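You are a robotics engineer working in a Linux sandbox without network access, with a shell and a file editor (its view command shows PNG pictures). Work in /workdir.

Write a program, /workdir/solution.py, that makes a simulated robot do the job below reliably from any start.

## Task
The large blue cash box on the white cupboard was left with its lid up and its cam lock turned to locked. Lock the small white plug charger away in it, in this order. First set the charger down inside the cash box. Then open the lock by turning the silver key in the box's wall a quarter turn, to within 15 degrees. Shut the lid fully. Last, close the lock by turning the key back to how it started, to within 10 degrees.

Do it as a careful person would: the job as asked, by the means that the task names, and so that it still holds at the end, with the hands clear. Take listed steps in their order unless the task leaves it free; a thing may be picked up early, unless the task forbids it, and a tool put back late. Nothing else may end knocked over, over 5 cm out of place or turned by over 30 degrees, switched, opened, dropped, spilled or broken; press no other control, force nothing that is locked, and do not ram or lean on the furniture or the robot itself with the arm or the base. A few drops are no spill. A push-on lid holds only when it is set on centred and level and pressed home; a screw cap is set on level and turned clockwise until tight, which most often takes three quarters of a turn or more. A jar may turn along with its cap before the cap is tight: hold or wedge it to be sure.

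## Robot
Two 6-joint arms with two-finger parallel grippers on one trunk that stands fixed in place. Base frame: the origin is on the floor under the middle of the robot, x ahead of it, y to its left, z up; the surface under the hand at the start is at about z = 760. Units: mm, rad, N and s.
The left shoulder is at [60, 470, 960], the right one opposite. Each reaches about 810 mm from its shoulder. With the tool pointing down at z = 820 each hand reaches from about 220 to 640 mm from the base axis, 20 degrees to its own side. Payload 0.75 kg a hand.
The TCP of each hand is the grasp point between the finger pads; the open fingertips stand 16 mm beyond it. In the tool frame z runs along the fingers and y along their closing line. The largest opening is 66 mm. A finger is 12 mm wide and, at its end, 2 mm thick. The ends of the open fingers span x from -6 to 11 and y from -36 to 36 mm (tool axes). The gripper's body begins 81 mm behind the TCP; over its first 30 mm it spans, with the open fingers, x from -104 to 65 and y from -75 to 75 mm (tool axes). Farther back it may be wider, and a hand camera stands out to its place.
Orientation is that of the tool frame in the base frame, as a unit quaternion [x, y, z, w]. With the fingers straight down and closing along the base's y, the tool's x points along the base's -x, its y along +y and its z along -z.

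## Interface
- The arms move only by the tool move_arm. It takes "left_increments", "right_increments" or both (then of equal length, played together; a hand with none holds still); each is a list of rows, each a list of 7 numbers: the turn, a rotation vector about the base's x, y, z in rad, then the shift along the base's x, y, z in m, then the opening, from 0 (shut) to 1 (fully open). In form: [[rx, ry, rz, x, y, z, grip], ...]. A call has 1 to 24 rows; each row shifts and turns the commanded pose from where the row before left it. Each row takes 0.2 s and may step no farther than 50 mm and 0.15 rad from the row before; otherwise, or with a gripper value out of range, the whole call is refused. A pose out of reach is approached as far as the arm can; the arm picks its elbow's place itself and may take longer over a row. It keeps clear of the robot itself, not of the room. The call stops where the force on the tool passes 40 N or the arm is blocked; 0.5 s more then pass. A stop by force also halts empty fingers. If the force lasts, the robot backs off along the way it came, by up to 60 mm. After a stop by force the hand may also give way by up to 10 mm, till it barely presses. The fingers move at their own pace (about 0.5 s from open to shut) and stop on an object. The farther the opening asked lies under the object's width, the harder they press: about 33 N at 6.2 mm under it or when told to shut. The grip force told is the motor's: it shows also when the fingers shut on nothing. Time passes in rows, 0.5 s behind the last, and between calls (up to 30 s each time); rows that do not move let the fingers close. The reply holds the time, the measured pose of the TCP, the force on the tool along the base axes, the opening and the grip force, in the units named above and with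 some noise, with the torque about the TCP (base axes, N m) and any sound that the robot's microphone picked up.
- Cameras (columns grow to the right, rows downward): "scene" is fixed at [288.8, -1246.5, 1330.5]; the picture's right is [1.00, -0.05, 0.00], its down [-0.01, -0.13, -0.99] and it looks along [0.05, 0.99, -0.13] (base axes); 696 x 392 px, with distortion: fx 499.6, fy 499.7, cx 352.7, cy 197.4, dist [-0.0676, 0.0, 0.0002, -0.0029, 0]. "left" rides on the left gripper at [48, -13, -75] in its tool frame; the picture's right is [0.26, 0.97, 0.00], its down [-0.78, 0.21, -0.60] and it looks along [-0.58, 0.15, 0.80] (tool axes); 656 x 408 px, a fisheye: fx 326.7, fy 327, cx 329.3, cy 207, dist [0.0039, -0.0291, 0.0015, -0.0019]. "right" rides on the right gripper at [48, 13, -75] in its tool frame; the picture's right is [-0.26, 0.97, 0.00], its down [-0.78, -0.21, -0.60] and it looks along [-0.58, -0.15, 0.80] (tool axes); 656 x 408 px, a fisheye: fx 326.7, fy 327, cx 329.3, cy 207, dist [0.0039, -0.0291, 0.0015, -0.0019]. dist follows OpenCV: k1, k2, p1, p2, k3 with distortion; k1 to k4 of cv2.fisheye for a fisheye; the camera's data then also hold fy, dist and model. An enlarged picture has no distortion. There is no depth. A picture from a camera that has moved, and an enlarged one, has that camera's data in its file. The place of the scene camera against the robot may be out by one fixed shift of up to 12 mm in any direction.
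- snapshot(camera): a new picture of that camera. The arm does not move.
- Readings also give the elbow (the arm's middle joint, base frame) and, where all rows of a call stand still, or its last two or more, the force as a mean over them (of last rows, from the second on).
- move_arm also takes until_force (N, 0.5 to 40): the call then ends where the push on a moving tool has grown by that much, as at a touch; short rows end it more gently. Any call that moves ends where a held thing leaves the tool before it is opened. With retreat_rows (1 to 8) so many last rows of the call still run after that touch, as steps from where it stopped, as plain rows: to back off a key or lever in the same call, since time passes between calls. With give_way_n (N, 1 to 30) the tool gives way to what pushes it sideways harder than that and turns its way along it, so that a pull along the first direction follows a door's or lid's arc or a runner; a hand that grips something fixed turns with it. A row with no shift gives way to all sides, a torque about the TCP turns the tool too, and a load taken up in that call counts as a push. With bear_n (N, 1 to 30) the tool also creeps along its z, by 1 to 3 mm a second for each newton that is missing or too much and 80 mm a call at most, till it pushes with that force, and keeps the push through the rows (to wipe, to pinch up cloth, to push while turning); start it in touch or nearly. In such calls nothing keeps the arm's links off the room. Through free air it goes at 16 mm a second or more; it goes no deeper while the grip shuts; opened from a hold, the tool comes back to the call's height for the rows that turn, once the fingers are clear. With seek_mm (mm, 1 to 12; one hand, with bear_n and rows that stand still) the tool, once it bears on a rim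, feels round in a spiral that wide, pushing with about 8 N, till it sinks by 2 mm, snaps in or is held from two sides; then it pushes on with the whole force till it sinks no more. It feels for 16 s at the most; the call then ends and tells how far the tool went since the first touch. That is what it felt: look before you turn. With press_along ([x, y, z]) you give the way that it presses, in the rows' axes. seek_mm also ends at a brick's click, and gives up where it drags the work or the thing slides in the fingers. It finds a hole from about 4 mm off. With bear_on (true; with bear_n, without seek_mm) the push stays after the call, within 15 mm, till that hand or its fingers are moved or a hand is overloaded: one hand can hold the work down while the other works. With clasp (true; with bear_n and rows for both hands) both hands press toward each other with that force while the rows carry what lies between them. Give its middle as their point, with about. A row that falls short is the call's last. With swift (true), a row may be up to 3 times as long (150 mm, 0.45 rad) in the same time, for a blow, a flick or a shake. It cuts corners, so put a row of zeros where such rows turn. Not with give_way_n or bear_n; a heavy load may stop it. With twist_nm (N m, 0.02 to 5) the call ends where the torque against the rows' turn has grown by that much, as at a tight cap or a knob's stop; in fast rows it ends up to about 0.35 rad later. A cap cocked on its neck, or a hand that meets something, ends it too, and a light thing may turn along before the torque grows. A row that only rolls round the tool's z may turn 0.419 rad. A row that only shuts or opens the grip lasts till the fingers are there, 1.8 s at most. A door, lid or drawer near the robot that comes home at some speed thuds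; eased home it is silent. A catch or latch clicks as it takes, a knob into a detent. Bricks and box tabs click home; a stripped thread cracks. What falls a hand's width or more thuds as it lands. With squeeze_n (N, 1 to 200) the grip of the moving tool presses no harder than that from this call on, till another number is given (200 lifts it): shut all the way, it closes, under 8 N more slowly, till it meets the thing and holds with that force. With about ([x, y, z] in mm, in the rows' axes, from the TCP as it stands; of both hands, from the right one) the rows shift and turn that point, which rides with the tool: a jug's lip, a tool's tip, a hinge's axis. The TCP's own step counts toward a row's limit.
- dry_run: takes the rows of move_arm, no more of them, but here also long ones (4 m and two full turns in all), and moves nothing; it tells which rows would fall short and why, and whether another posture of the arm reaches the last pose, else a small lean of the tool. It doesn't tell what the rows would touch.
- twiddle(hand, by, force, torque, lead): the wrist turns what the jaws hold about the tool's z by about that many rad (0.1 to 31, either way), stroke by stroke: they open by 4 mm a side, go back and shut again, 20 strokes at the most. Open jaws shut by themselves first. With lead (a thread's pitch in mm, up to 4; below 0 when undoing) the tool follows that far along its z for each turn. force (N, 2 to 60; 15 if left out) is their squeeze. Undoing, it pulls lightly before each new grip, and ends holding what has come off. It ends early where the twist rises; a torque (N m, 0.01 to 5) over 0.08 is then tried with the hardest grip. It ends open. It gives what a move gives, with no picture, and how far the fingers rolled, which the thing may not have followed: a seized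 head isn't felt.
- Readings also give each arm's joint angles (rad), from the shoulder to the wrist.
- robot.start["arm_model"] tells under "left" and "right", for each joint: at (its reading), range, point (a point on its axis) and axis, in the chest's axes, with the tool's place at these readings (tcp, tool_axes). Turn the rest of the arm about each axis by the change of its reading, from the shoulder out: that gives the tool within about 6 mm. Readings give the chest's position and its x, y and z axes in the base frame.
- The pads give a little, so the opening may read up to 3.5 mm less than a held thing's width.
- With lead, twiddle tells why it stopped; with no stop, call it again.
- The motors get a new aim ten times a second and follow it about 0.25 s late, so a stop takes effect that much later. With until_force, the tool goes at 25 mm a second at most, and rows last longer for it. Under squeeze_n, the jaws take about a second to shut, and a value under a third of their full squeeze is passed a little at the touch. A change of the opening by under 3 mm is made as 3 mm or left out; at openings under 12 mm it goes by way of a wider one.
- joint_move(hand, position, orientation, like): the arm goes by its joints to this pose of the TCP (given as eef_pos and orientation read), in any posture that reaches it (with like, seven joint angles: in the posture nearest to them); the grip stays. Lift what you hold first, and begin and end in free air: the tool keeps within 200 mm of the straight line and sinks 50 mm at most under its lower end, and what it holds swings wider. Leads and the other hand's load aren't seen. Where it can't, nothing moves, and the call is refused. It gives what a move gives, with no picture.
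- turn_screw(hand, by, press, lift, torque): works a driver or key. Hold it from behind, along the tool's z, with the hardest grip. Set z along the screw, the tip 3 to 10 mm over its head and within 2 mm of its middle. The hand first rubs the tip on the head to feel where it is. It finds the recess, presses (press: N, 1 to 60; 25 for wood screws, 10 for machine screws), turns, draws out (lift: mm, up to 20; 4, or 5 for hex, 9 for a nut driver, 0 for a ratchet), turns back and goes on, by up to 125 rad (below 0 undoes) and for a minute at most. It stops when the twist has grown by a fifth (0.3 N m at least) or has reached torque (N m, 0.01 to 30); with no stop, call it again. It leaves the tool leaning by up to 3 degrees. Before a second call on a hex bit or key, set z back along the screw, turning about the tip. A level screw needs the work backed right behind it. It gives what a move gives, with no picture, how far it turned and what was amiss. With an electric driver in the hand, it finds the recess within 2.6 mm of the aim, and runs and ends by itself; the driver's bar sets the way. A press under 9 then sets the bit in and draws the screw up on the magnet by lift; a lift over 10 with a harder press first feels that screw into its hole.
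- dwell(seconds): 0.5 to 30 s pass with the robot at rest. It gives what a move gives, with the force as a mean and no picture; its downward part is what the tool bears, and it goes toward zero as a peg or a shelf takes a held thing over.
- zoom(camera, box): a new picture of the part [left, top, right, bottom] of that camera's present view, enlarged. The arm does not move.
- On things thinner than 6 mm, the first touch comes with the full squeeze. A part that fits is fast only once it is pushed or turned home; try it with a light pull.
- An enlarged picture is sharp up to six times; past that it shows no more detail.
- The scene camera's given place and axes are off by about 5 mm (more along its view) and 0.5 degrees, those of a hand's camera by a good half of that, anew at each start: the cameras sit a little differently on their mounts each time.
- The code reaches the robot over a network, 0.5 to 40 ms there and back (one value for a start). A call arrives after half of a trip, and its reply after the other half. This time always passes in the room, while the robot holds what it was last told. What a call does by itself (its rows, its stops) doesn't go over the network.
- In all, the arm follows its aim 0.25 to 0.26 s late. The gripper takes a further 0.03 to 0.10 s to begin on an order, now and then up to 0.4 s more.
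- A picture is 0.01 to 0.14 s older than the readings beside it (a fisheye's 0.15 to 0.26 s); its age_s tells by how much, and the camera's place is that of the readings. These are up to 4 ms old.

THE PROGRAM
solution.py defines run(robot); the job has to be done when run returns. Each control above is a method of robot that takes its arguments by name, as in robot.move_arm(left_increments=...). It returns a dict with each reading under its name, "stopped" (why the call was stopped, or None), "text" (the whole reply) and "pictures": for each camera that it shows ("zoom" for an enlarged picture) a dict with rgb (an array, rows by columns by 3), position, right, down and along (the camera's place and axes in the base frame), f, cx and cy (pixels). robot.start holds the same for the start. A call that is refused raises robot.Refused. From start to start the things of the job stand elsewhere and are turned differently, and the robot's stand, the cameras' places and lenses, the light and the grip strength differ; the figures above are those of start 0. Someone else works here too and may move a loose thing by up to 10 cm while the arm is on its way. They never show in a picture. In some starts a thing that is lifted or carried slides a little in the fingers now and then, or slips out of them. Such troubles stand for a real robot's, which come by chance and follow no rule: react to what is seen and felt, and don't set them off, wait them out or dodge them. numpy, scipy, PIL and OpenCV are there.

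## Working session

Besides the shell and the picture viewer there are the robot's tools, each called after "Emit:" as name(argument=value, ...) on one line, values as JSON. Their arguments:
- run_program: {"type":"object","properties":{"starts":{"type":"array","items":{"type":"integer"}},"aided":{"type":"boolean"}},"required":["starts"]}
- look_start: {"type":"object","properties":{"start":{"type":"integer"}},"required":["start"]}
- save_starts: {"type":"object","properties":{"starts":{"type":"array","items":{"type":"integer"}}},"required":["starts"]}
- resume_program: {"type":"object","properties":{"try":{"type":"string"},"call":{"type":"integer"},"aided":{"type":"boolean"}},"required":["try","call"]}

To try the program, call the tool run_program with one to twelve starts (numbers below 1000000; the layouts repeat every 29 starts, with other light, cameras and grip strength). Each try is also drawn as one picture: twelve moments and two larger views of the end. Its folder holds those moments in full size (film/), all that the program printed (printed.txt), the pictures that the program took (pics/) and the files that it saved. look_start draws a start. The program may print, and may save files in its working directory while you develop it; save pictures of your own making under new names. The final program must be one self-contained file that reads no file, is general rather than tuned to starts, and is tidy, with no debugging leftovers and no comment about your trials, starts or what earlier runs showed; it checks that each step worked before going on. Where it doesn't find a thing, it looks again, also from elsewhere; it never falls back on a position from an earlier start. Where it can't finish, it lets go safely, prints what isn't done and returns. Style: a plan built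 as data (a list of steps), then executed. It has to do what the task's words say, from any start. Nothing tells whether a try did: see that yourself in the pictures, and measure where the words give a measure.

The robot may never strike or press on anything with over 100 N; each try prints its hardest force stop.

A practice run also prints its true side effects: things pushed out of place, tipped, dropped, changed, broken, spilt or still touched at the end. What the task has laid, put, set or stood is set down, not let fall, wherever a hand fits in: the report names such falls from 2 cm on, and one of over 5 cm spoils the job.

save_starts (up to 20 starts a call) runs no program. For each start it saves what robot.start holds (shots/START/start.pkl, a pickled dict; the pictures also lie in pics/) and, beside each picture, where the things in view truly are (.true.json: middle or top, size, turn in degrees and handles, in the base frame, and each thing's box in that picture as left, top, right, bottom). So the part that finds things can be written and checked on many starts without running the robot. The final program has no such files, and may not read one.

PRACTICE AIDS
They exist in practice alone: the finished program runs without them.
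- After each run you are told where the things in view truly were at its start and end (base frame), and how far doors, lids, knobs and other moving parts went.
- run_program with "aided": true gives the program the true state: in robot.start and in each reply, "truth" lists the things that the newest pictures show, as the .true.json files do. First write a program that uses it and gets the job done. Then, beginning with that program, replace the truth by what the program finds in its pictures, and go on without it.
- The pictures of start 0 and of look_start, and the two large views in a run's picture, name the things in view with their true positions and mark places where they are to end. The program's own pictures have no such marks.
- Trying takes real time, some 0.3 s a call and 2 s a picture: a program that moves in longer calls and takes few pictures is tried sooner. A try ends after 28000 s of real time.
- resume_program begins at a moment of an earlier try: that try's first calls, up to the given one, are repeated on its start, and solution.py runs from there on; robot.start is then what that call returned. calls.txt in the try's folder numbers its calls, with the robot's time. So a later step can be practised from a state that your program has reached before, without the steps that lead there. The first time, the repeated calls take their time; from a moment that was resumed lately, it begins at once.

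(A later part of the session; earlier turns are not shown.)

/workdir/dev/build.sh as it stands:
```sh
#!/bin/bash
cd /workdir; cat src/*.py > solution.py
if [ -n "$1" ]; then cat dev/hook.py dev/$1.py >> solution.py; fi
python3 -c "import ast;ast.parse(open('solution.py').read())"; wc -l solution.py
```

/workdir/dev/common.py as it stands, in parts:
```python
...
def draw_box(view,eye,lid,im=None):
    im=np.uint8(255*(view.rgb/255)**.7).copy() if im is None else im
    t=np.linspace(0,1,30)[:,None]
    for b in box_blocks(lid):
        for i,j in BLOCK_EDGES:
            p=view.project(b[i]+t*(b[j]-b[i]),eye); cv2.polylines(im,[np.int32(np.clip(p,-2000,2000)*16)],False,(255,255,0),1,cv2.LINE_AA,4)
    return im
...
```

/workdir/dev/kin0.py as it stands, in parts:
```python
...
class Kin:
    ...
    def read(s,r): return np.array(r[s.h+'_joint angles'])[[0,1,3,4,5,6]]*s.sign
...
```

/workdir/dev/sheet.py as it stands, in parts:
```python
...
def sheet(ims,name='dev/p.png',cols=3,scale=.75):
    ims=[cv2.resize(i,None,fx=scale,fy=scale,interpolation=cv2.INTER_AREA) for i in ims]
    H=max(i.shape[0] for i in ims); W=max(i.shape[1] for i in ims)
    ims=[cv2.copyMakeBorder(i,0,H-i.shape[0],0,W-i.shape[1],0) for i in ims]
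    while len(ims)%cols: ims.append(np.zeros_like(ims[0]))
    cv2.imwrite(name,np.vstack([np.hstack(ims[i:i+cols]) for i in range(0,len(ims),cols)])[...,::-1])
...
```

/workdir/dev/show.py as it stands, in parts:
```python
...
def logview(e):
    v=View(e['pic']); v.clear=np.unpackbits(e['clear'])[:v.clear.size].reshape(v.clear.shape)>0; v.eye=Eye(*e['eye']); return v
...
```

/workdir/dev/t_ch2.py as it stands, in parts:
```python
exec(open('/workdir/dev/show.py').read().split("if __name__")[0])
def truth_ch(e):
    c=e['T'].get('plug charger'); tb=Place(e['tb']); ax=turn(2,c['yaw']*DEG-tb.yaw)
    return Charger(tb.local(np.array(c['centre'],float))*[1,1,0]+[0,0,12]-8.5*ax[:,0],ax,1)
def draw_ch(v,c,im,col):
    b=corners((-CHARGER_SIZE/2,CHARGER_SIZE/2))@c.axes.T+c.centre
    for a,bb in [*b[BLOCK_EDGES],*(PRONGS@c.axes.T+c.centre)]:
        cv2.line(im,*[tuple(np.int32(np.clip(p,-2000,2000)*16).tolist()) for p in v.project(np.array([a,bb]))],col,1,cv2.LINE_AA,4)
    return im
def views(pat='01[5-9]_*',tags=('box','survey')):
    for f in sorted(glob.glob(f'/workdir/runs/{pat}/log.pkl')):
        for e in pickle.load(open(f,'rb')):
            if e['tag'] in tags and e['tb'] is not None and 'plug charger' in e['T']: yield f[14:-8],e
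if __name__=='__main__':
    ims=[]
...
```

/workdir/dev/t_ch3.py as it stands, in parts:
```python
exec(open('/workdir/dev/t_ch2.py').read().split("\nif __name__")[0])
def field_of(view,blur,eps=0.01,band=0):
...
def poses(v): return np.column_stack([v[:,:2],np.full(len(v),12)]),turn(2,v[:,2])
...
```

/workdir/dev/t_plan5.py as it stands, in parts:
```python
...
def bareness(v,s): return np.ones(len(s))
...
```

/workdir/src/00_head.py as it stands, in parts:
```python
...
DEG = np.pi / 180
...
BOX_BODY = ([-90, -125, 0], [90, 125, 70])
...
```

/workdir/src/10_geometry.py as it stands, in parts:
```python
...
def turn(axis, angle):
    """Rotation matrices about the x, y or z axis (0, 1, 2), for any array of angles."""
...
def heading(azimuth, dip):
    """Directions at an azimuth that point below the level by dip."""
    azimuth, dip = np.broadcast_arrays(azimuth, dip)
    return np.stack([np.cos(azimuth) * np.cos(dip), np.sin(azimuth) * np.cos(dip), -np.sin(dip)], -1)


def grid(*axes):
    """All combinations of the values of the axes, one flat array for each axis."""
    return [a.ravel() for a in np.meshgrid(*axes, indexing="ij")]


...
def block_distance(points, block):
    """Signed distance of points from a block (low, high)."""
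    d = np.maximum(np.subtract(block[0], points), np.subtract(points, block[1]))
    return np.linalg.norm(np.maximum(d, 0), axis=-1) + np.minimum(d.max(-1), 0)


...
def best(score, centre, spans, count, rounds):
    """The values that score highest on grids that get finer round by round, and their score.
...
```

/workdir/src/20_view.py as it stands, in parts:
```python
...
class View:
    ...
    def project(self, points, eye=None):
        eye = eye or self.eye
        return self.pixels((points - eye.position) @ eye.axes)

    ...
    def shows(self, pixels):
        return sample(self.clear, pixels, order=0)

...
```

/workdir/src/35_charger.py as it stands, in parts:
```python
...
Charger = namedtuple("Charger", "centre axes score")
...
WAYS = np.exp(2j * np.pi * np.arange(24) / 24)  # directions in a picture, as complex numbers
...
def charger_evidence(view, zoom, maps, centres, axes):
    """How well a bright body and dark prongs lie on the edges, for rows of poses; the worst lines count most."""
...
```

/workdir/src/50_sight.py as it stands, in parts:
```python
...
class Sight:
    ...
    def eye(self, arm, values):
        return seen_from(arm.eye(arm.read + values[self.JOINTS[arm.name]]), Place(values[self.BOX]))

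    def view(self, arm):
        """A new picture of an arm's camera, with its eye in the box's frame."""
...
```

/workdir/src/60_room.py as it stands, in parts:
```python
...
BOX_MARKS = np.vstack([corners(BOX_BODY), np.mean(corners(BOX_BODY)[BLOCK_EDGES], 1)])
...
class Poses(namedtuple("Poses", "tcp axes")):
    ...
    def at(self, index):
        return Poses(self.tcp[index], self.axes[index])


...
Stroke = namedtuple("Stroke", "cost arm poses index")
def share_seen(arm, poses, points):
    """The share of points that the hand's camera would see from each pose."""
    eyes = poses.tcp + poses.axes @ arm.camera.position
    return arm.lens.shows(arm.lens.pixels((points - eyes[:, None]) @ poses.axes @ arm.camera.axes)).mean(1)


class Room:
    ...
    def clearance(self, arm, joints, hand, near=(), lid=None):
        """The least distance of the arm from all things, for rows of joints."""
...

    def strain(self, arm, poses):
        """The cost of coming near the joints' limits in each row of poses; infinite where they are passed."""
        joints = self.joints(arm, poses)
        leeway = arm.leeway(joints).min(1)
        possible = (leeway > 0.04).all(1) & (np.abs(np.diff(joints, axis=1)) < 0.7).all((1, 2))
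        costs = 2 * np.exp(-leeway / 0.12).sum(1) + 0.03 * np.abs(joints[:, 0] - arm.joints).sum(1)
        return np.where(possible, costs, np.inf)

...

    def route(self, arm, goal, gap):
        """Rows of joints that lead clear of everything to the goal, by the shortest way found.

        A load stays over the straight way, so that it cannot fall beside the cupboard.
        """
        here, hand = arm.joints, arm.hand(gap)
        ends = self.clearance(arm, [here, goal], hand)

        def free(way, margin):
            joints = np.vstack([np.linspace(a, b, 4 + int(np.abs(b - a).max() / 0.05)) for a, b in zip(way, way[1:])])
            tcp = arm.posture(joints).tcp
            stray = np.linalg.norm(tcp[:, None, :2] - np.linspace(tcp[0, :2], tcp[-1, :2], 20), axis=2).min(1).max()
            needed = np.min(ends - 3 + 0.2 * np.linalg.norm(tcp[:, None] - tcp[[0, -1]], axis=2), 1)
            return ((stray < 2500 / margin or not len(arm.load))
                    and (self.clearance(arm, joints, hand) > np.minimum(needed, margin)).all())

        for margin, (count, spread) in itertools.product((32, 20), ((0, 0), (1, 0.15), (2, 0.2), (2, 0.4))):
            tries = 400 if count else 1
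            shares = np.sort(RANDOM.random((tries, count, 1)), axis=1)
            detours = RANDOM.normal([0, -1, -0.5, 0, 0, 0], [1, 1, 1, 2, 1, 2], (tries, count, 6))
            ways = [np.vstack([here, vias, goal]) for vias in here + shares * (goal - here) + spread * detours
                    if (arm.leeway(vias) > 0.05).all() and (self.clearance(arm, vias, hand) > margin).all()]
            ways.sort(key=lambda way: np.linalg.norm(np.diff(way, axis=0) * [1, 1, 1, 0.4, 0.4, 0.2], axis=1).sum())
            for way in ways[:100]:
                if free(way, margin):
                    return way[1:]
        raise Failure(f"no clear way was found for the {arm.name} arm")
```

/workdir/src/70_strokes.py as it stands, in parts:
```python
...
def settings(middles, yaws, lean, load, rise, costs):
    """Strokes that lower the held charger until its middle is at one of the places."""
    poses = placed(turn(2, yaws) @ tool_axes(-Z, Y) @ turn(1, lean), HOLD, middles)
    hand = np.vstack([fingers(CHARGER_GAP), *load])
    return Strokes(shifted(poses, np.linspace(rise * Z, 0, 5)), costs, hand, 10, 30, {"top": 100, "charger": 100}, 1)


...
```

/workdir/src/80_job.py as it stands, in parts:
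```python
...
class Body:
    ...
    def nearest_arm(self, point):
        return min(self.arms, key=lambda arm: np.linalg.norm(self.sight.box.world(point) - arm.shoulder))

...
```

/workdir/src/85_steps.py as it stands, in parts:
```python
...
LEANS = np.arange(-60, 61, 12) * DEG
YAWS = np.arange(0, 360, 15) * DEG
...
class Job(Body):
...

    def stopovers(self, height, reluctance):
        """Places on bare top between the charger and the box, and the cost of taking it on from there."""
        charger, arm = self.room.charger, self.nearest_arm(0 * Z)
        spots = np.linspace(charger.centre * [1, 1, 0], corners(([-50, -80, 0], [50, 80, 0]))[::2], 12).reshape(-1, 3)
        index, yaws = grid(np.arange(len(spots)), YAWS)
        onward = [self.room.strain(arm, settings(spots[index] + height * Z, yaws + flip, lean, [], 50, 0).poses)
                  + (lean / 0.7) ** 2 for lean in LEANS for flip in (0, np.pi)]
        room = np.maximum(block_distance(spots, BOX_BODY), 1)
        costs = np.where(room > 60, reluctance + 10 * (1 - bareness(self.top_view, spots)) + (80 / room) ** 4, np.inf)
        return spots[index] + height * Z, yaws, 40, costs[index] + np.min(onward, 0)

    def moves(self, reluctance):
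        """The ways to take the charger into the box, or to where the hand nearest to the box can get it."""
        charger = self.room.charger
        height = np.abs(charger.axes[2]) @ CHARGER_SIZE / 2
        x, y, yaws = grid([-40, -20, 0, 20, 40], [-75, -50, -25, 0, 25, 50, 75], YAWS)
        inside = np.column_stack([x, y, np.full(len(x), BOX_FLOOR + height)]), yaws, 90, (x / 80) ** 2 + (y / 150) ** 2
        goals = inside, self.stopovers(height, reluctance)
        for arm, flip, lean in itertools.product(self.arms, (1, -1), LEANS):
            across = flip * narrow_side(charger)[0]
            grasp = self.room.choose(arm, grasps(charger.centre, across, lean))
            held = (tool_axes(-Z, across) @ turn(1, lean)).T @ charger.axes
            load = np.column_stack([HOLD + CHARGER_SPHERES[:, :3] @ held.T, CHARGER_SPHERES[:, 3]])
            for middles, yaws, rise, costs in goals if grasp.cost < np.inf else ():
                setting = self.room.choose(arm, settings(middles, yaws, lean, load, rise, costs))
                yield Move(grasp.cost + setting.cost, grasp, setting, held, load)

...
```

```bash
cd /workdir && python3 - <<'E'
p='/workdir/src/60_room.py'; s=open(p).read()
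a=s.index("    def strain("); b=s.index("    def route(")
s=s[:a]+'''    def strain(self, arm, strokes):
        """Each stroke's cost with that of coming near the joints' limits; infinite where they are passed."""
        joints = self.joints(arm, strokes.poses)
        leeway = arm.leeway(joints).min(1)
        possible = (leeway > 0.04).all(1) & (np.abs(np.diff(joints, axis=1)) < 0.7).all((1, 2))
        costs = strokes.costs + 2 * np.exp(-leeway / 0.12).sum(1) + 0.03 * np.abs(joints[:, 0] - arm.joints).sum(1)
        if strokes.watch:
            costs += strokes.watch * (1 - share_seen(arm, strokes.poses.at(np.s_[:, 0]), BOX_MARKS))
        return np.where(possible, costs, np.inf)

    def cramp(self, arm, strokes, some):
        """The cost of passing close to things, for some of the strokes; infinite where it is too close."""
        joints = self.joints(arm, strokes.poses.at(some))
        lids = None if strokes.lids is None else np.broadcast_to(strokes.lids, strokes.poses.tcp.shape[:2])[some].ravel()
        room = self.clearance(arm, joints.reshape(-1, 6), strokes.hand, strokes.near, lids).reshape(joints.shape[:2])
        return np.where(room > strokes.least, 2 * np.maximum(1 - room / strokes.roomy, 0) ** 2, np.inf).max(1)

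    def choose(self, arm, strokes):
        """The best of the strokes for an arm; its cost is infinite if none can be made."""
        costs, chosen = self.strain(arm, strokes), Stroke(np.inf, arm, None, None)
        for some in np.array_split(np.argsort(costs), 1 + len(costs) // 40):
            some = some[costs[some] < chosen.cost]
            if not len(some):
                break
            cost, index = min(zip(costs[some] + self.cramp(arm, strokes, some), some))
            if cost < chosen.cost:
                chosen = Stroke(cost, arm, strokes.poses.at(index), index)
        return chosen

'''+s[b:]
open(p,'w').write(s)
p='/workdir/src/85_steps.py'; s=open(p).read()
a=s.index("    def stopovers("); b=s.index("    def moves(")
s=s[:a]+'''    def stopovers(self, height, reluctance):
        """Places on bare top between the charger and the box, with the cost of taking it on from there."""
        arm, ends = self.nearest_arm(0 * Z), np.column_stack(grid([-50, 50], [-80, 80], [0]))
        spots = np.linspace(self.room.charger.centre * [1, 1, 0], ends, 11).reshape(-1, 3)
        spots = spots[block_distance(spots, BOX_BODY) > 60]
        index, yaws = grid(np.arange(len(spots)), YAWS)
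        middles, onward = spots[index] + height * Z, np.full(len(yaws), np.inf)
        for lean, flip in itertools.product(LEANS, (0, np.pi)):
            strokes = settings(middles, yaws + flip, lean, [], 40, (lean / 0.7) ** 2)
            costs = self.room.strain(arm, strokes)
            some = np.flatnonzero(costs < onward)
            onward[some] = np.minimum(onward[some], costs[some] + self.room.cramp(arm, strokes, some))
        return middles, yaws, 40, reluctance + onward + 10 * (1 - bareness(self.top_view, spots))[index]

'''+s[b:]
open(p,'w').write(s)
E
dev/build.sh x3; (python3 dev/t_plan5.py 0 10 13 8 11 > /tmp/a & python3 dev/t_plan5.py 16 17 9 28 23 > /tmp/b; wait; sort -n /tmp/a /tmp/b)
```

```text
1487 solution.py
0 [504.0, 48.0] | l g5.4 s0.6 lean 12 tilt -20 skew 0 to [509. 253.] rows 112 0
8 [555.0, -168.0] | r g3.1 s7.4 lean 48 tilt -10 skew 0 to [543.  26.] rows 100 | l g2.0 s1.0 lean 24 tilt -10 skew 0 to [608. 261.] rows 116 3
9 [511.0, -166.0] | r g1.9 s6.4 lean 36 tilt 0 skew 0 to [508. -14.] rows 94 | l g2.1 s1.2 lean 24 tilt 10 skew 0 to [564. 184.] rows 177 2
10 [496.0, -147.0] | r g0.5 s6.8 lean 24 tilt 0 skew 0 to [480. -56.] rows 87 | l g2.7 s1.2 lean 36 tilt 5 skew 0 to [547. 169.] rows 202 6
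11 [513.0, -110.0] | r g0.9 s6.6 lean 24 tilt 0 skew 0 to [495. -30.] rows 68 | l g2.3 s1.2 lean 24 tilt -10 skew 0 to [524. 130.] rows 149 2
13 [553.0, -134.0] | r g1.9 s7.6 lean 36 tilt 0 skew 0 to [527. -20.] rows 89 | l g2.9 s1.6 lean 48 tilt 0 skew 0 to [569. 220.] rows 169 5
16 [492.0, -81.0] | r g1.7 s5.8 lean 36 tilt 5 skew 0 to [499. -39.] rows 80 | l g2.6 s0.9 lean 24 tilt 10 skew 0 to [564. 244.] rows 110 2
17 [488.0, -132.0] | l g5.3 s1.6 lean 48 tilt 15 skew 0 to [560. 155.] rows 102 2
23 [526.0, -168.0] | r g1.9 s6.1 lean 36 tilt 0 skew 0 to [491.  -4.] rows 69 | l g1.9 s0.9 lean 24 tilt -5 skew 0 to [550. 185.] rows 112 2
28 [557.0, -99.0] | r g2.3 s6.6 lean 48 tilt 5 skew 0 to [535.  72.] rows 81 | l g1.6 s1.0 lean 24 tilt -5 skew 0 to [602. 229.] rows 119 2
```

Emit:
run_program(starts=[0,1,10,8], aided=true)

```text
start 0: the program ran to its end; ended at 208 s after 97 calls; force stops 0; side effects: none; picture: runs/017_start0/film.png
truly, at the start (base frame, mm): plug charger middle [504.0, 48.0, 907.0], turned -38.0 degrees; cash box key middle [411.0, 225.0, 948.0], turned to 0.0 degrees (shut 0.0, open 90.0); cash box lid middle [595.0, 231.0, 1060.0], turned to 85.0 degrees (shut 0.0, open 105.0); cash box middle [509.0, 228.0, 930.0], turned -88.0 degrees
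truly, at the end (base frame, mm): cash box key middle [411.0, 228.0, 948.0], turned to 0.0 degrees (shut 0.0, open 90.0); cash box lid middle [508.0, 229.0, 969.0], turned to -0.0 degrees (shut 0.0, open 105.0); cash box middle [508.0, 229.0, 930.0], turned -89.0 degrees
truly, parts that move: cash box key turns from 0 (shut) to 90 (open) degrees: 0 at the start, 0 to 90 on the way, 0 at the end; cash box lid turns from 0 (shut) to 105 (open) degrees: 85 at the start, -0 to 105 on the way, -0 at the end; packing cupboard door turns from 0 (shut) to 108 (open) degrees: 0 at the start, 0 to 0 on the way, 0 at the end
  ch 20l r200 s0.43 [ 2. -0. -0.] 5;  ch 22l r100 s0.57 [ 2.  0. -0.] 0;
 move l 5.6+0.6 lean 12 tilt -20 skew 0;  ch 26l r100 s0.39 [-3.  0. -0.] 2;  ch 28l r30 s0.24 [-1. -1. -0.] 2;set the charger down in the box: the charger is not where it was seen
  ch 34l r200 s0.51 [ 1. -2. -0.] 0;  ch 36l r100 s0.53 [ 1. -1. -0.] 2;
 move l 4.9+0.7 lean 12 tilt 15 skew -15;  ch 39l? r100 s0.43 [ 1. -3. -0.] 1;  ch 41l? r30 s0.34 [ 1. -4. -0.] 1;  gap 43 38.6;  ch 52l r40 s0.43 [-1. -0. -2.] -5;  gap 62 2.1;open_lock True n 67 t 132 key 91 lid 104.7 [true box [512. 228.] 1.3 lid 105.0 key 90.0]
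  gap 89 6.0;close_lock True n 94 t 198 key 1 lid -0.0 [true box [510. 229.] 0.6 lid -0.0 key 0.0]
The charger is locked away.
unmatched [(39, 'stow_ch'), (41, 'stow_ch')]

start 1: the program ran to its end; ended at 206 s after 121 calls; force stops 0; side effects: none; picture: runs/017_start1/film.png
truly, at the start (base frame, mm): plug charger middle [479.0, 23.0, 907.0], turned -74.0 degrees; cash box key middle [454.0, 202.0, 948.0], turned to -0.0 degrees (shut 0.0, open 90.0); cash box lid middle [632.0, 250.0, 1060.0], turned to 85.0 degrees (shut 0.0, open 105.0); cash box middle [549.0, 228.0, 930.0], turned -75.0 degrees
truly, at the end (base frame, mm): cash box key middle [453.0, 203.0, 948.0], turned to 0.0 degrees (shut 0.0, open 90.0); cash box lid middle [547.0, 228.0, 969.0], turned to -0.0 degrees (shut 0.0, open 105.0); cash box middle [548.0, 228.0, 930.0], turned -75.0 degrees
truly, parts that move: cash box key turns from 0 (shut) to 90 (open) degrees: -0 at the start, -0 to 90 on the way, 0 at the end; cash box lid turns from 0 (shut) to 105 (open) degrees: 85 at the start, -0 to 105 on the way, -0 at the end; packing cupboard door turns from 0 (shut) to 108 (open) degrees: 0 at the start, 0 to 0 on the way, 0 at the end
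  ch 20l r200 s0.67 [-1.  1. -0.] 1;  ch 22l r100 s0.55 [-2. -0. -0.] 4;
 move l 2.3+0.8 lean 12 tilt 5 skew 0;  ch 25l r100 s0.51 [-3.  1. -0.] 1;  ch 27l r30 s0.48 [-3.  1. -0.] 1;  gap 29 35.6;  ch 39l r40 s0.40 [-3.  2. -2.] 5;  gap 48 2.1;open_lock True n 53 t 95 key 90 lid 104.8 [true box [549. 228.] 14.7 lid 105.0 key 90.0]
close the lock: the left hand could not be lined up with the box
close the lock: the left hand could not be lined up with the box
  gap 114 5.0;close_lock True n 119 t 199 key 1 lid -0.1 [true box [549. 228.] 14.4 lid -0.0 key 0.0]
The charger is locked away.
unmatched [(61, 'shut_li'), (69, 'close_l'), (71, 'close_l'), (73, 'close_l'), (75, 'close_l'), (77, 'close_l'), (79, 'close_l'), (87, 'close_l'), (89, 'close_l'), (91, 'close_l'), (93, 'close_l'), (95, 'close_l'), (101, 'close_l'), (103, 'close_l'), (108, 'close_l')]

start 10: the program ran to its end; ended at 384 s after 134 calls; force stops 0; side effects: none; picture: runs/017_start10/film.png
truly, at the start (base frame, mm): plug charger middle [496.0, -147.0, 907.0], turned -82.0 degrees; cash box top [515.0, 195.0, 898.0], turned -167.0 degrees; cash box key middle [490.0, 299.0, 948.0], turned to 0.0 degrees (shut 0.0, open 90.0); cash box lid middle [533.0, 120.0, 1060.0], turned to 85.0 degrees (shut 0.0, open 105.0); cash box middle [513.0, 204.0, 930.0], turned -167.0 degrees
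truly, at the end (base frame, mm): plug charger middle [448.0, -101.0, 907.0], turned 147.0 degrees; cash box top [515.0, 195.0, 898.0], turned -167.0 degrees; cash box key middle [490.0, 299.0, 948.0], turned to 0.0 degrees (shut 0.0, open 90.0); cash box lid middle [540.0, 89.0, 1056.0], turned to 105.0 degrees (shut 0.0, open 105.0); cash box middle [513.0, 204.0, 930.0], turned -167.0 degrees
truly, parts that move: cash box key turns from 0 (shut) to 90 (open) degrees: 0 at the start, 0 to 0 on the way, 0 at the end; cash box lid turns from 0 (shut) to 105 (open) degrees: 85 at the start, 85 to 105 on the way, 105 at the end; ink pad lid turns from 0 (shut) to 115 (open) degrees: 110 at the start, 110 to 110 on the way, 110 at the end; packing cupboard door turns from 0 (shut) to 108 (open) degrees: 0 at the start, 0 to 0 on the way, 0 at the end
r200 s0.40 [ 1. -2. -0.] 2;  ch 25r r100 s0.44 [ 2. -1. -0.] 2;
 move r 0.5+6.7 lean 24 tilt 0 skew 0;  ch 27r r100 s0.31 [ 3. -1. -0.] -5;  ch 29r r30 s0.32 [ 2.  0. -0.] 1;  gap 31 35.0;
 move l 2.7+1.2 lean 36 tilt 10 skew 0;  ch 45l? r100 s0.22 [ -1. 136.  -0.] 146;set the charger down in the box: the charger is not where it was seen
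  ch 51r r200 s0.48 [ 4. -1. -0.] -4;  ch 53r r100 s0.49 [ 3. -1. -0.] -2;
 move l 2.4+1.2 lean 36 tilt -5 skew 0;  ch 58l? r100 s0.31 [23. 21. -0.] 179;set the charger down in the box: the charger does not lie as it was seen

 move l 3.1+1.5 lean 48 tilt -5 skew 0;  ch 64l? r100 s0.32 [-3.  0. -0.] 173;set the charger down in the box: the charger does not lie as it was seen

 move l 2.2+1.4 lean 36 tilt 0 skew 0;  ch 70l? r100 s0.32 [-2.  2. -0.] 175;  ch 72l? r30 s0.24 [13. 18. -0.] -179;set the charger down in the box: the charger is not where it was seen
  ch 78r r200 s0.57 [ 5. -1. -0.] -3;  ch 80r r100 s0.51 [ 4. -1. -0.] -4;
 move l 2.5+1.2 lean 36 tilt -5 skew 0;  ch 85l? r100 s0.32 [-1.  4. -0.] 177;set the charger down in the box: the charger does not lie as it was seen

 move l 2.4+1.4 lean 36 tilt 0 skew 0;  ch 91l? r100 s0.30 [18. 23. -0.] -176;set the charger down in the box: the charger does not lie as it was seen

 move l 3.2+1.6 lean 48 tilt -5 skew 0;  ch 97l? r100 s0.24 [-1. 12. -0.] 6;set the charger down in the box: the charger is not where it was seen
  ch 103r r200 s0.55 [ 3. -1. -0.] -4;  ch 105r r100 s0.34 [ 4. -2. -0.] 4;
 move l 2.8+1.2 lean 36 tilt -10 skew 0;  ch 109l? r100 s0.25 [ 7. 18. -0.] -178;set the charger down in the box: the charger is not where it was seen
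  ch 115r r200 s0.57 [ 4. -1. -0.] -1;  ch 117r r100 s0.50 [ 4. -1. -0.] -4;
 move l 2.5+1.2 lean 36 tilt -5 skew 0;  ch 122l? r100 s0.33 [-3.  6. -0.] 178;set the charger down in the box: the charger does not lie as it was seen

 move l 2.4+1.4 lean 36 tilt -5 skew 0;  ch 128l? r100 s0.29 [-5.  4. -0.] -6;set the charger down in the box: the charger is not where it was seen
stow_charger False n 132 t 379 key 0 lid 104.9 [true box [513. 203.] -76.7 lid 105.0 key 0.0]
Not done: set the charger down in the box; have the key within reach; open the lock; shut the lid; close the lock; take the hands clear
unmatched [(35, 'stow_ch'), (37, 'stow_ch'), (45, 'stow_ch'), (58, 'stow_ch'), (64, 'stow_ch'), (70, 'stow_ch'), (72, 'stow_ch'), (85, 'stow_ch'), (91, 'stow_ch'), (97, 'stow_ch'), (109, 'stow_ch'), (122, 'stow_ch'), (128, 'stow_ch')]

start 8: the program ran to its end; ended at 390 s after 165 calls; force stops 0; side effects: none; picture: runs/017_start8/film.png
truly, at the start (base frame, mm): plug charger middle [555.0, -168.0, 907.0], turned -62.0 degrees; cash box key middle [596.0, 140.0, 948.0], turned to -0.0 degrees (shut 0.0, open 90.0); cash box lid middle [652.0, 315.0, 1060.0], turned to 85.0 degrees (shut 0.0, open 105.0)
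truly, at the end (base frame, mm): plug charger middle [555.0, -168.0, 907.0], turned -62.0 degrees; cash box top [628.0, 242.0, 898.0], turned -18.0 degrees; cash box key middle [596.0, 140.0, 948.0], turned to 0.0 degrees (shut 0.0, open 90.0); cash box lid middle [662.0, 346.0, 1056.0], turned to 105.0 degrees (shut 0.0, open 105.0)
truly, parts that move: cash box key turns from 0 (shut) to 90 (open) degrees: -0 at the start, -0 to -0 on the way, 0 at the end; cash box lid turns from 0 (shut) to 105 (open) degrees: 85 at the start, 85 to 105 on the way, 105 at the end; ink pad lid turns from 0 (shut) to 115 (open) degrees: 110 at the start, 110 to 110 on the way, 110 at the end; postal scale tare button slides from 0 (shut) to 2 (open) mm: -0 at the start, -0 to -0 on the way, -0 at the end
56r? r200 s0.26 [-37.  24.  -0.] -3;  ch 60l r200 s0.17 [-8. -3. -0.] 84;  ch 64r r200 s0.58 [ 1. -1. -0.] 3;  ch 66r r100 s0.54 [ 1. -0. -0.] 1;
 move r 3.4+7.5 lean 48 tilt -10 skew 0;  ch 68r r100 s0.24 [23. 35. -0.] 164;set the charger down in the box: the charger is not where it was seen
  ch 75r r200 s0.65 [-1.  3. -0.] 1;  ch 77r r100 s0.55 [-1.  3. -0.] 1;
 move r 3.3+7.5 lean 48 tilt -15 skew 0;  ch 79r r100 s0.33 [-6.  6. -0.] -177;set the charger down in the box: the charger does not lie as it was seen

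 move r 3.5+7.9 lean 48 tilt -15 skew 0;  ch 87r r100 s0.29 [-6.  8. -0.] 177;set the charger down in the box: the charger is not where it was seen
  ch 94r r200 s0.59 [ 0.  3. -0.] 1;  ch 96r r100 s0.52 [-1.  2. -0.] 3;
 move r 3.4+7.6 lean 48 tilt -15 skew 0;  ch 98r r100 s0.26 [-10.   4.  -0.] -177;set the charger down in the box: the charger is not where it was seen
  ch 105r r200 s0.59 [-3.  3. -0.] 1;  ch 107r r100 s0.60 [-2.  3. -0.] 1;
 move r 3.3+7.5 lean 48 tilt -15 skew 0;  ch 109r r100 s0.29 [-8.  4. -0.] -179;set the charger down in the box: the charger is not where it was seen
  ch 116r r200 s0.57 [-2.  4. -0.] 3;  ch 118r r100 s0.58 [-2.  3. -0.] 3;
 move r 3.4+7.5 lean 48 tilt -15 skew 0;  ch 120r r100 s0.25 [-12.   1.  -0.] -179;set the charger down in the box: the charger is not where it was seen
  ch 127r r200 s0.61 [-1.  3. -0.] 1;  ch 129r r100 s0.57 [-2.  2. -0.] 2;
 move r 3.3+7.5 lean 48 tilt -15 skew 0;  ch 131r r100 s0.25 [-10.   3.  -0.] 4;set the charger down in the box: the charger is not where it was seen
  ch 139r r200 s0.51 [-1.  4. -0.] 3;  ch 141r r100 s0.39 [-1.  3. -0.] 3;
 move r 3.5+7.8 lean 48 tilt -15 skew 0;  ch 145r r100 s0.20 [18. 34. -0.] 179;set the charger down in the box: the charger is not where it was seen
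  ch 152r r200 s0.55 [-2.  3. -0.] 3;  ch 154r r100 s0.61 [-1.  3. -0.] 1;
 move r 3.3+7.5 lean 48 tilt -15 skew 0;  ch 156r r100 s0.30 [-6.  5. -0.] 3;  ch 158r r30 s0.22 [-10.   4.  -0.] 9;set the charger down in the box: the charger is not where it was seen
stow_charger False n 163 t 384 key 0 lid 105.6 [true box [626. 234.] 72.1 lid 105.0 key 0.0]
Not done: set the charger down in the box; have the key within reach; open the lock; shut the lid; close the lock; take the hands clear
unmatched [(14, 'tip_lid'), (16, 'tip_lid'), (18, 'tip_lid'), (20, 'tip_lid'), (22, 'tip_lid'), (24, 'tip_lid'), (27, 'tip_lid'), (29, 'tip_lid'), (45, 'stow_ch'), (47, 'stow_ch'), (49, 'stow_ch'), (56, 'stow_ch')]
```

```bash
cd /workdir && cat > dev/showch.py <<'E'
exec(open('/workdir/dev/t_ch2.py').read().split("\nif __name__")[0])
ims=[]
for a in sys.argv[1:]:
    r,ns=a.split(':'); L={e['n']:e for e in pickle.load(open(f'/workdir/runs/{r}/log.pkl','rb'))}
    for n in map(int,ns.split(',')):
        e=L[n]; v=logview(e); im=np.uint8(e['pic']['rgb']).copy(); im[~v.clear]=im[~v.clear]//2+[60,0,0]
        if 'found' in e and e['found'][0] is not None: draw_ch(v,Charger(*e['found']),im,(0,200,0))
        else: draw_box(v,v.eye,e['values'][4],im)
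        cv2.putText(im,f"{r} {n} {e['matched']}",(5,20),0,.6,(0,255,0),2); ims.append(im)
sheet(ims,cols=2 if len(ims)<=6 else 3 if len(ims)<=12 else 4,scale=1 if len(ims)<=6 else .75 if len(ims)<=12 else .55)
E
python3 dev/showch.py 017_start10:27,29,45,58,72 017_start8:68,79,158 017_start0:26,28,41,52
```

```text
(no output)
```

View /workdir/dev/p.png

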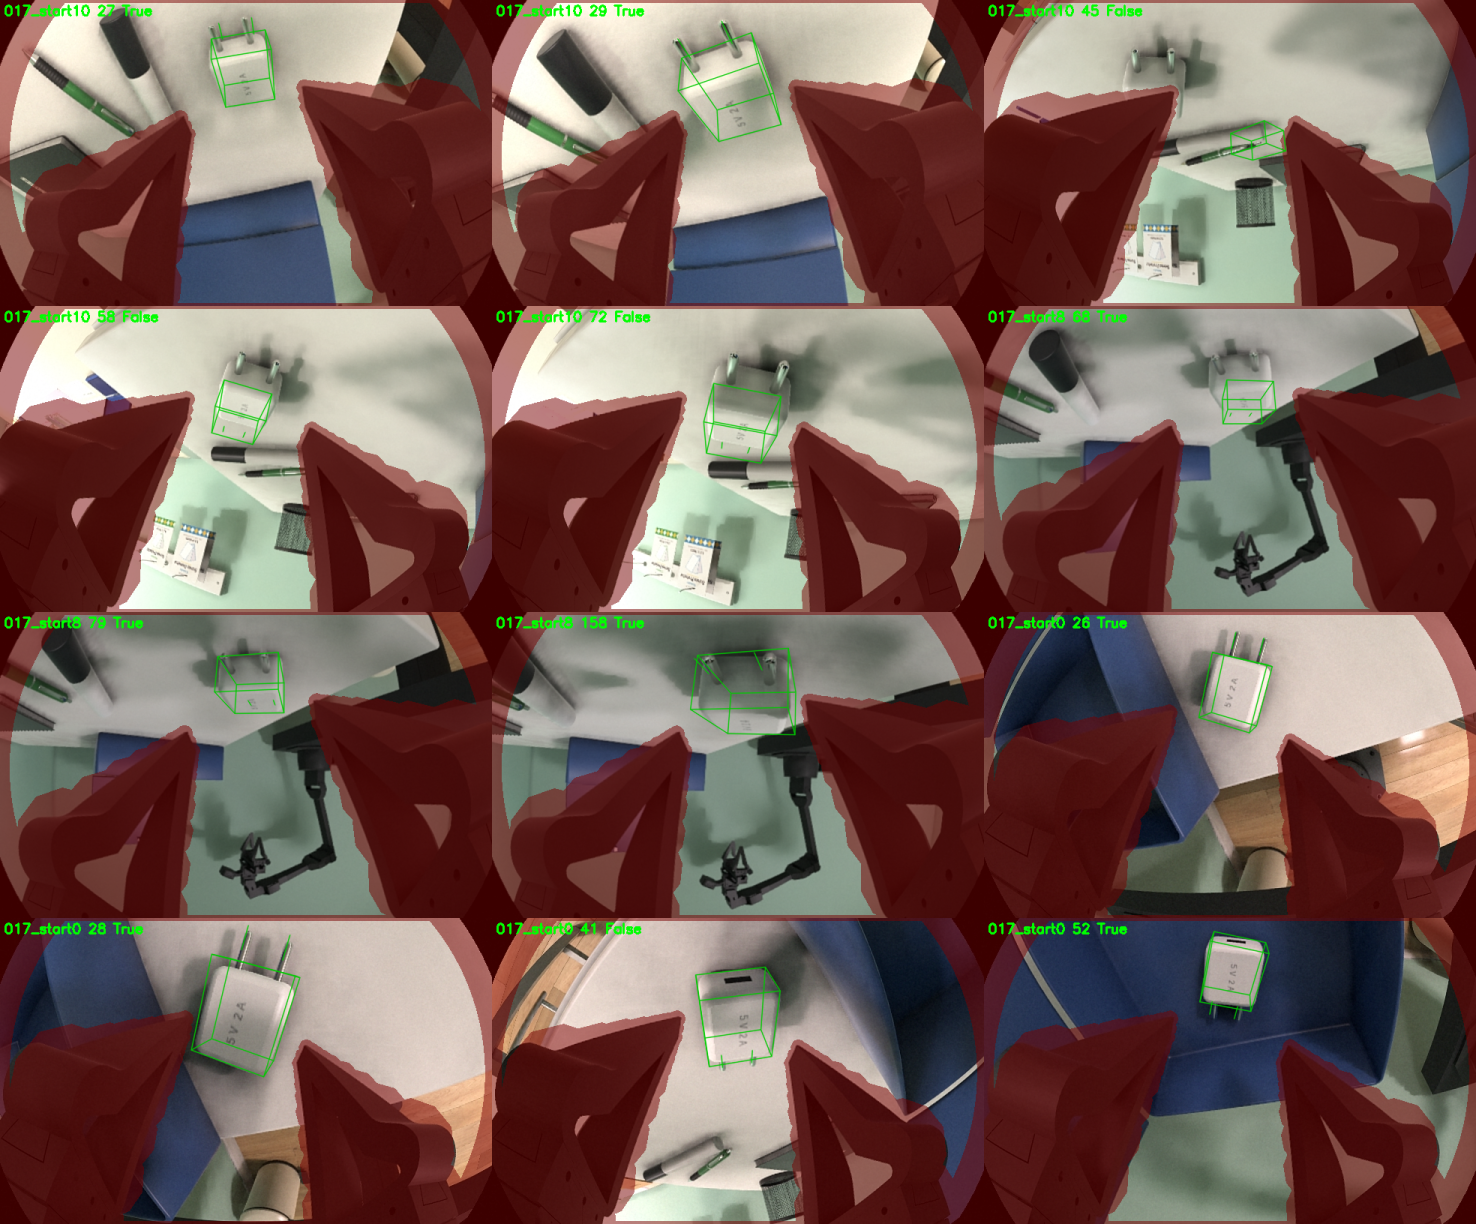

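```bash
cd /workdir && cat > dev/t_tr.py <<'E'
exec(open('/workdir/dev/t_ch2.py').read().split("\nif __name__")[0])
def data(pat='01[7-9]_*'):
    for f in sorted(glob.glob(f'/workdir/runs/{pat}/log.pkl')):
        for e in pickle.load(open(f,'rb')):
            if 'found' in e and 'plug charger' in e['T']:
                v=logview(e); c=truth_ch(e); c=c._replace(centre=c.centre*[1,1,0]+[0,0,e['T']['plug charger']['centre'][2]-895.5])
                if np.linalg.norm(c.centre-v.eye.position)<195 and v.shows(v.project(c.centre)[None])[0]: yield f[14:-8],e['n'],v,c
def maps2(view,zoom,k,eps=.006,p=5):
    grey, clear = (cv2.resize(np.float32(image), None, fx=zoom, fy=zoom, interpolation=cv2.INTER_AREA) for image in (view.rgb.mean(2), view.clear))
    down, right = np.gradient(np.log(grey + 20)); size = np.hypot(down, right) + 1e-9
    strength = size / (cv2.dilate(size, np.ones((3, 3))) + eps)
    maps = [strength * ((right * way.real + down * way.imag) / size) ** p for way in WAYS]
    maps=[np.float32(np.where(clear > 0.9,m if k is None else np.maximum(m,-k*m),.1)) for m in maps]
    return (np.array([cv2.blur(cv2.dilate(m, np.ones((3, 3))), (3, 3)) for m in maps]),np.array([cv2.GaussianBlur(m, (0, 0), 0.5) for m in maps]))
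def track(view,c,k=.7,sc=1.4,pen=.03,M=None):
    zoom=min(1,sc*np.linalg.norm(c.centre-view.eye.position)/view.focal[0]); C,F=maps2(view,zoom,k)
    def score(v,fin): return charger_evidence(view,zoom,C if fin==1 else F,c.centre+v[:,:3],turn(2,v[:,3])@c.axes)-pen*((v/[10,10,6,.2])**2).sum(1)
    v,s=best(score,np.zeros(4),[12,12,6,.2],9,3)
    return Charger(c.centre+v[:3],turn(2,v[3])@c.axes,s)
if __name__=='__main__':
    D=list(data()); print(len(D))
    for kw in eval(sys.argv[1]):
        rng=np.random.default_rng(0); S=[];N=[];E=[];ims=[]
        for name,n,v,c in D:
            f=track(v,Charger(c.centre+rng.normal(size=3)*[3,3,0],turn(2,rng.normal()*.05)@c.axes,1),**kw); S.append(f.score)
            E.append([*((f.centre-c.centre)@c.axes),np.arctan2(*(f.axes@c.axes.T)[1::-1,0])/DEG])
            g=track(v,Charger(c.centre+rng.uniform(35,80)*heading(rng.uniform(0,7),0),turn(2,rng.uniform(0,7))@c.axes,1),**kw); N.append(g.score)
            im=draw_ch(v,f,np.uint8(v.rgb).copy(),(0,200,0)); im=cv2.getRectSubPix(im,(220,220),tuple(map(float,v.project(c.centre)))); cv2.putText(im,f"{name[9:]} {n} {f.score:.2f}",(5,15),0,.5,(255,0,0),1); ims.append(im)
        print(kw,np.percentile(S,[0,10,50]),np.percentile(N,[50,90,100]),np.percentile(np.abs(E),90,axis=0),np.abs(E).max(0))
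    sheet(ims[:35],cols=7,scale=1)
E
python3 dev/t_tr.py "[dict(k=None),dict(k=0),dict(k=1),dict(k=.7,sc=2),dict(k=.7,sc=1),dict(k=.7)]"
```

```text
32
{'k': None} [0.04 0.2  0.32] [0.11 0.16 0.18] [8.2  9.08 4.23 5.23] [ 9.65 10.7   6.97  6.88]
{'k': 0} [0.11 0.24 0.34] [0.13 0.17 0.22] [8.21 9.31 3.7  4.85] [12.3  10.68  5.56  7.22]
{'k': 1} [0.17 0.39 0.48] [0.18 0.25 0.32] [4.38 8.68 3.35 3.32] [ 8.19 10.34  4.88  6.06]
{'k': 0.7, 'sc': 2} [0.16 0.36 0.44] [0.15 0.21 0.29] [4.22 8.69 3.5  2.47] [11.22  9.41  7.05  3.47]
{'k': 0.7, 'sc': 1} [0.16 0.35 0.41] [0.16 0.2  0.28] [5.03 8.91 3.81 2.1 ] [12.59 10.62  4.55  3.06]
{'k': 0.7} [0.16 0.35 0.44] [0.16 0.2  0.28] [4.54 8.91 3.37 2.64] [13.84  9.37  5.56  4.38]
```

View /workdir/dev/p.png

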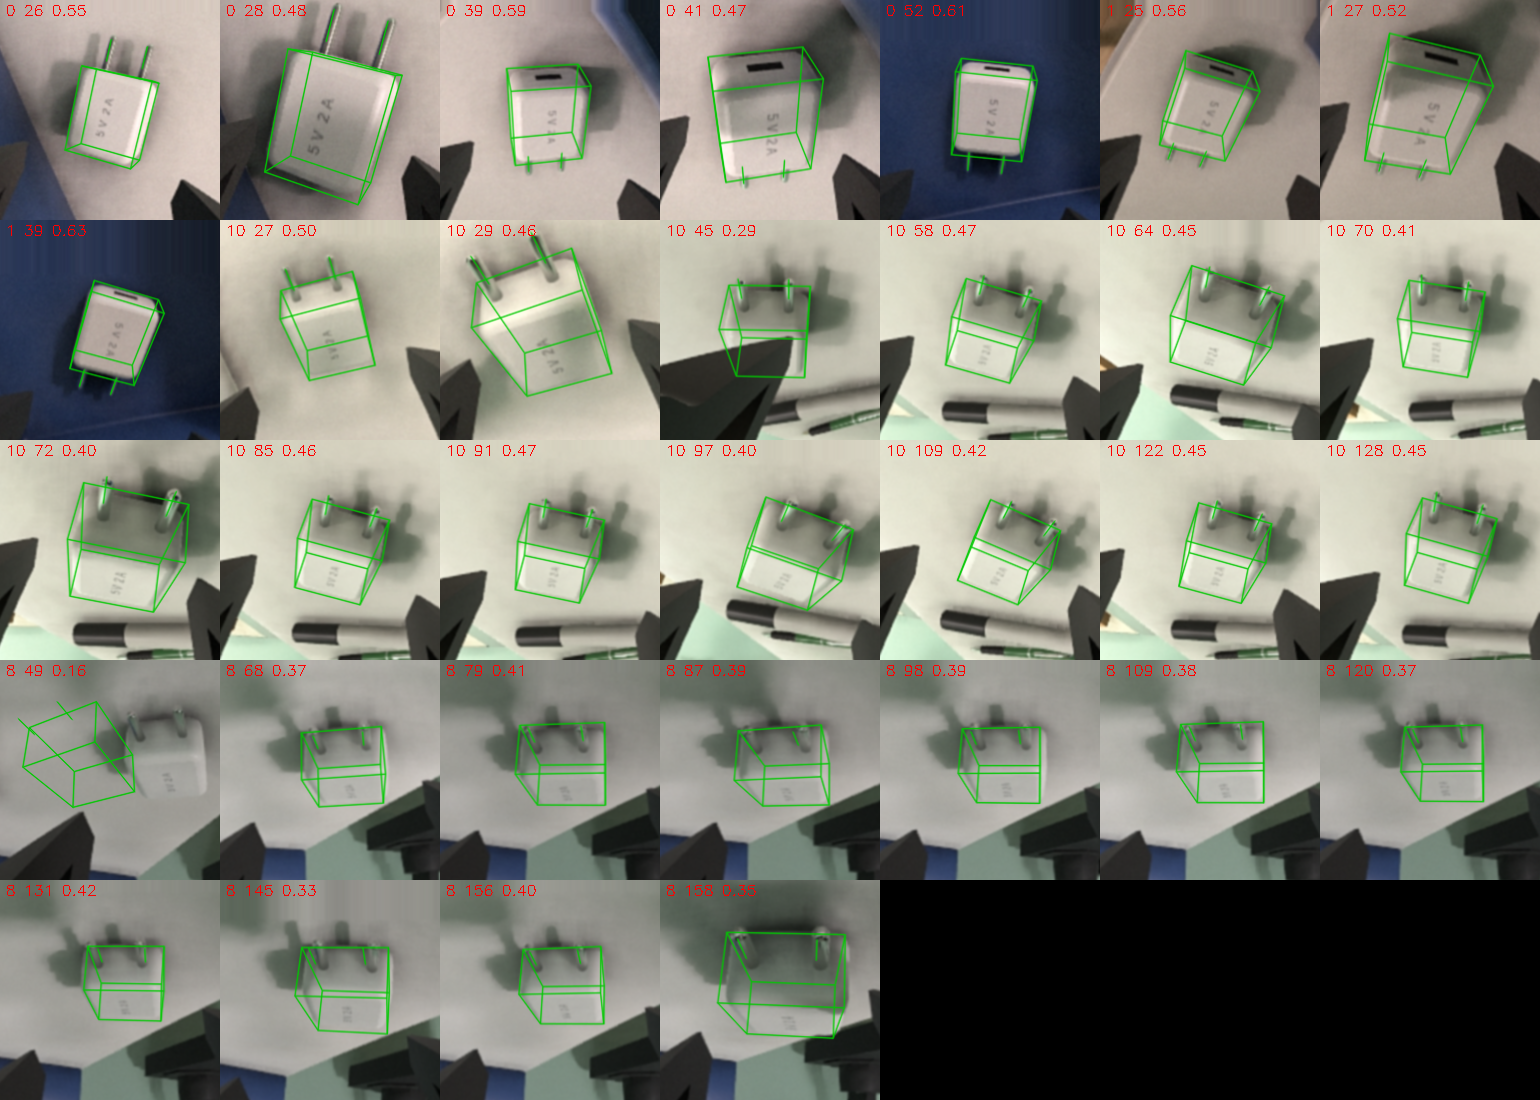

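```bash
cd /workdir && python3 - <<'E'
import pickle
L=pickle.load(open('runs/017_start10/log.pkl','rb'))
print([(e['n'],e['T']['plug charger']['centre'],e['T']['plug charger']['yaw']) for e in L if 28<e['n']<55])
E
python3 dev/showch.py 017_start8:5,10,14,16,29 017_start1:61,69,71,87,101,106,110
```

```text
[(29, [496.0, -147.0, 907.0], -82.0), (35, [467.0, -53.0, 950.0], 148.0), (37, [466.0, -56.0, 913.0], 148.0), (45, [448.0, -101.0, 907.0], 147.0), (48, [448.0, -101.0, 907.0], 147.0), (51, [448.0, -101.0, 907.0], 147.0), (53, [448.0, -101.0, 907.0], 147.0)]Traceback (most recent call last):
  File "/workdir/dev/showch.py", line 6, in <module>
    e=L[n]; v=logview(e); im=np.uint8(e['pic']['rgb']).copy(); im[~v.clear]=im[~v.clear]//2+[60,0,0]
      ~^^^
KeyError: 10
```

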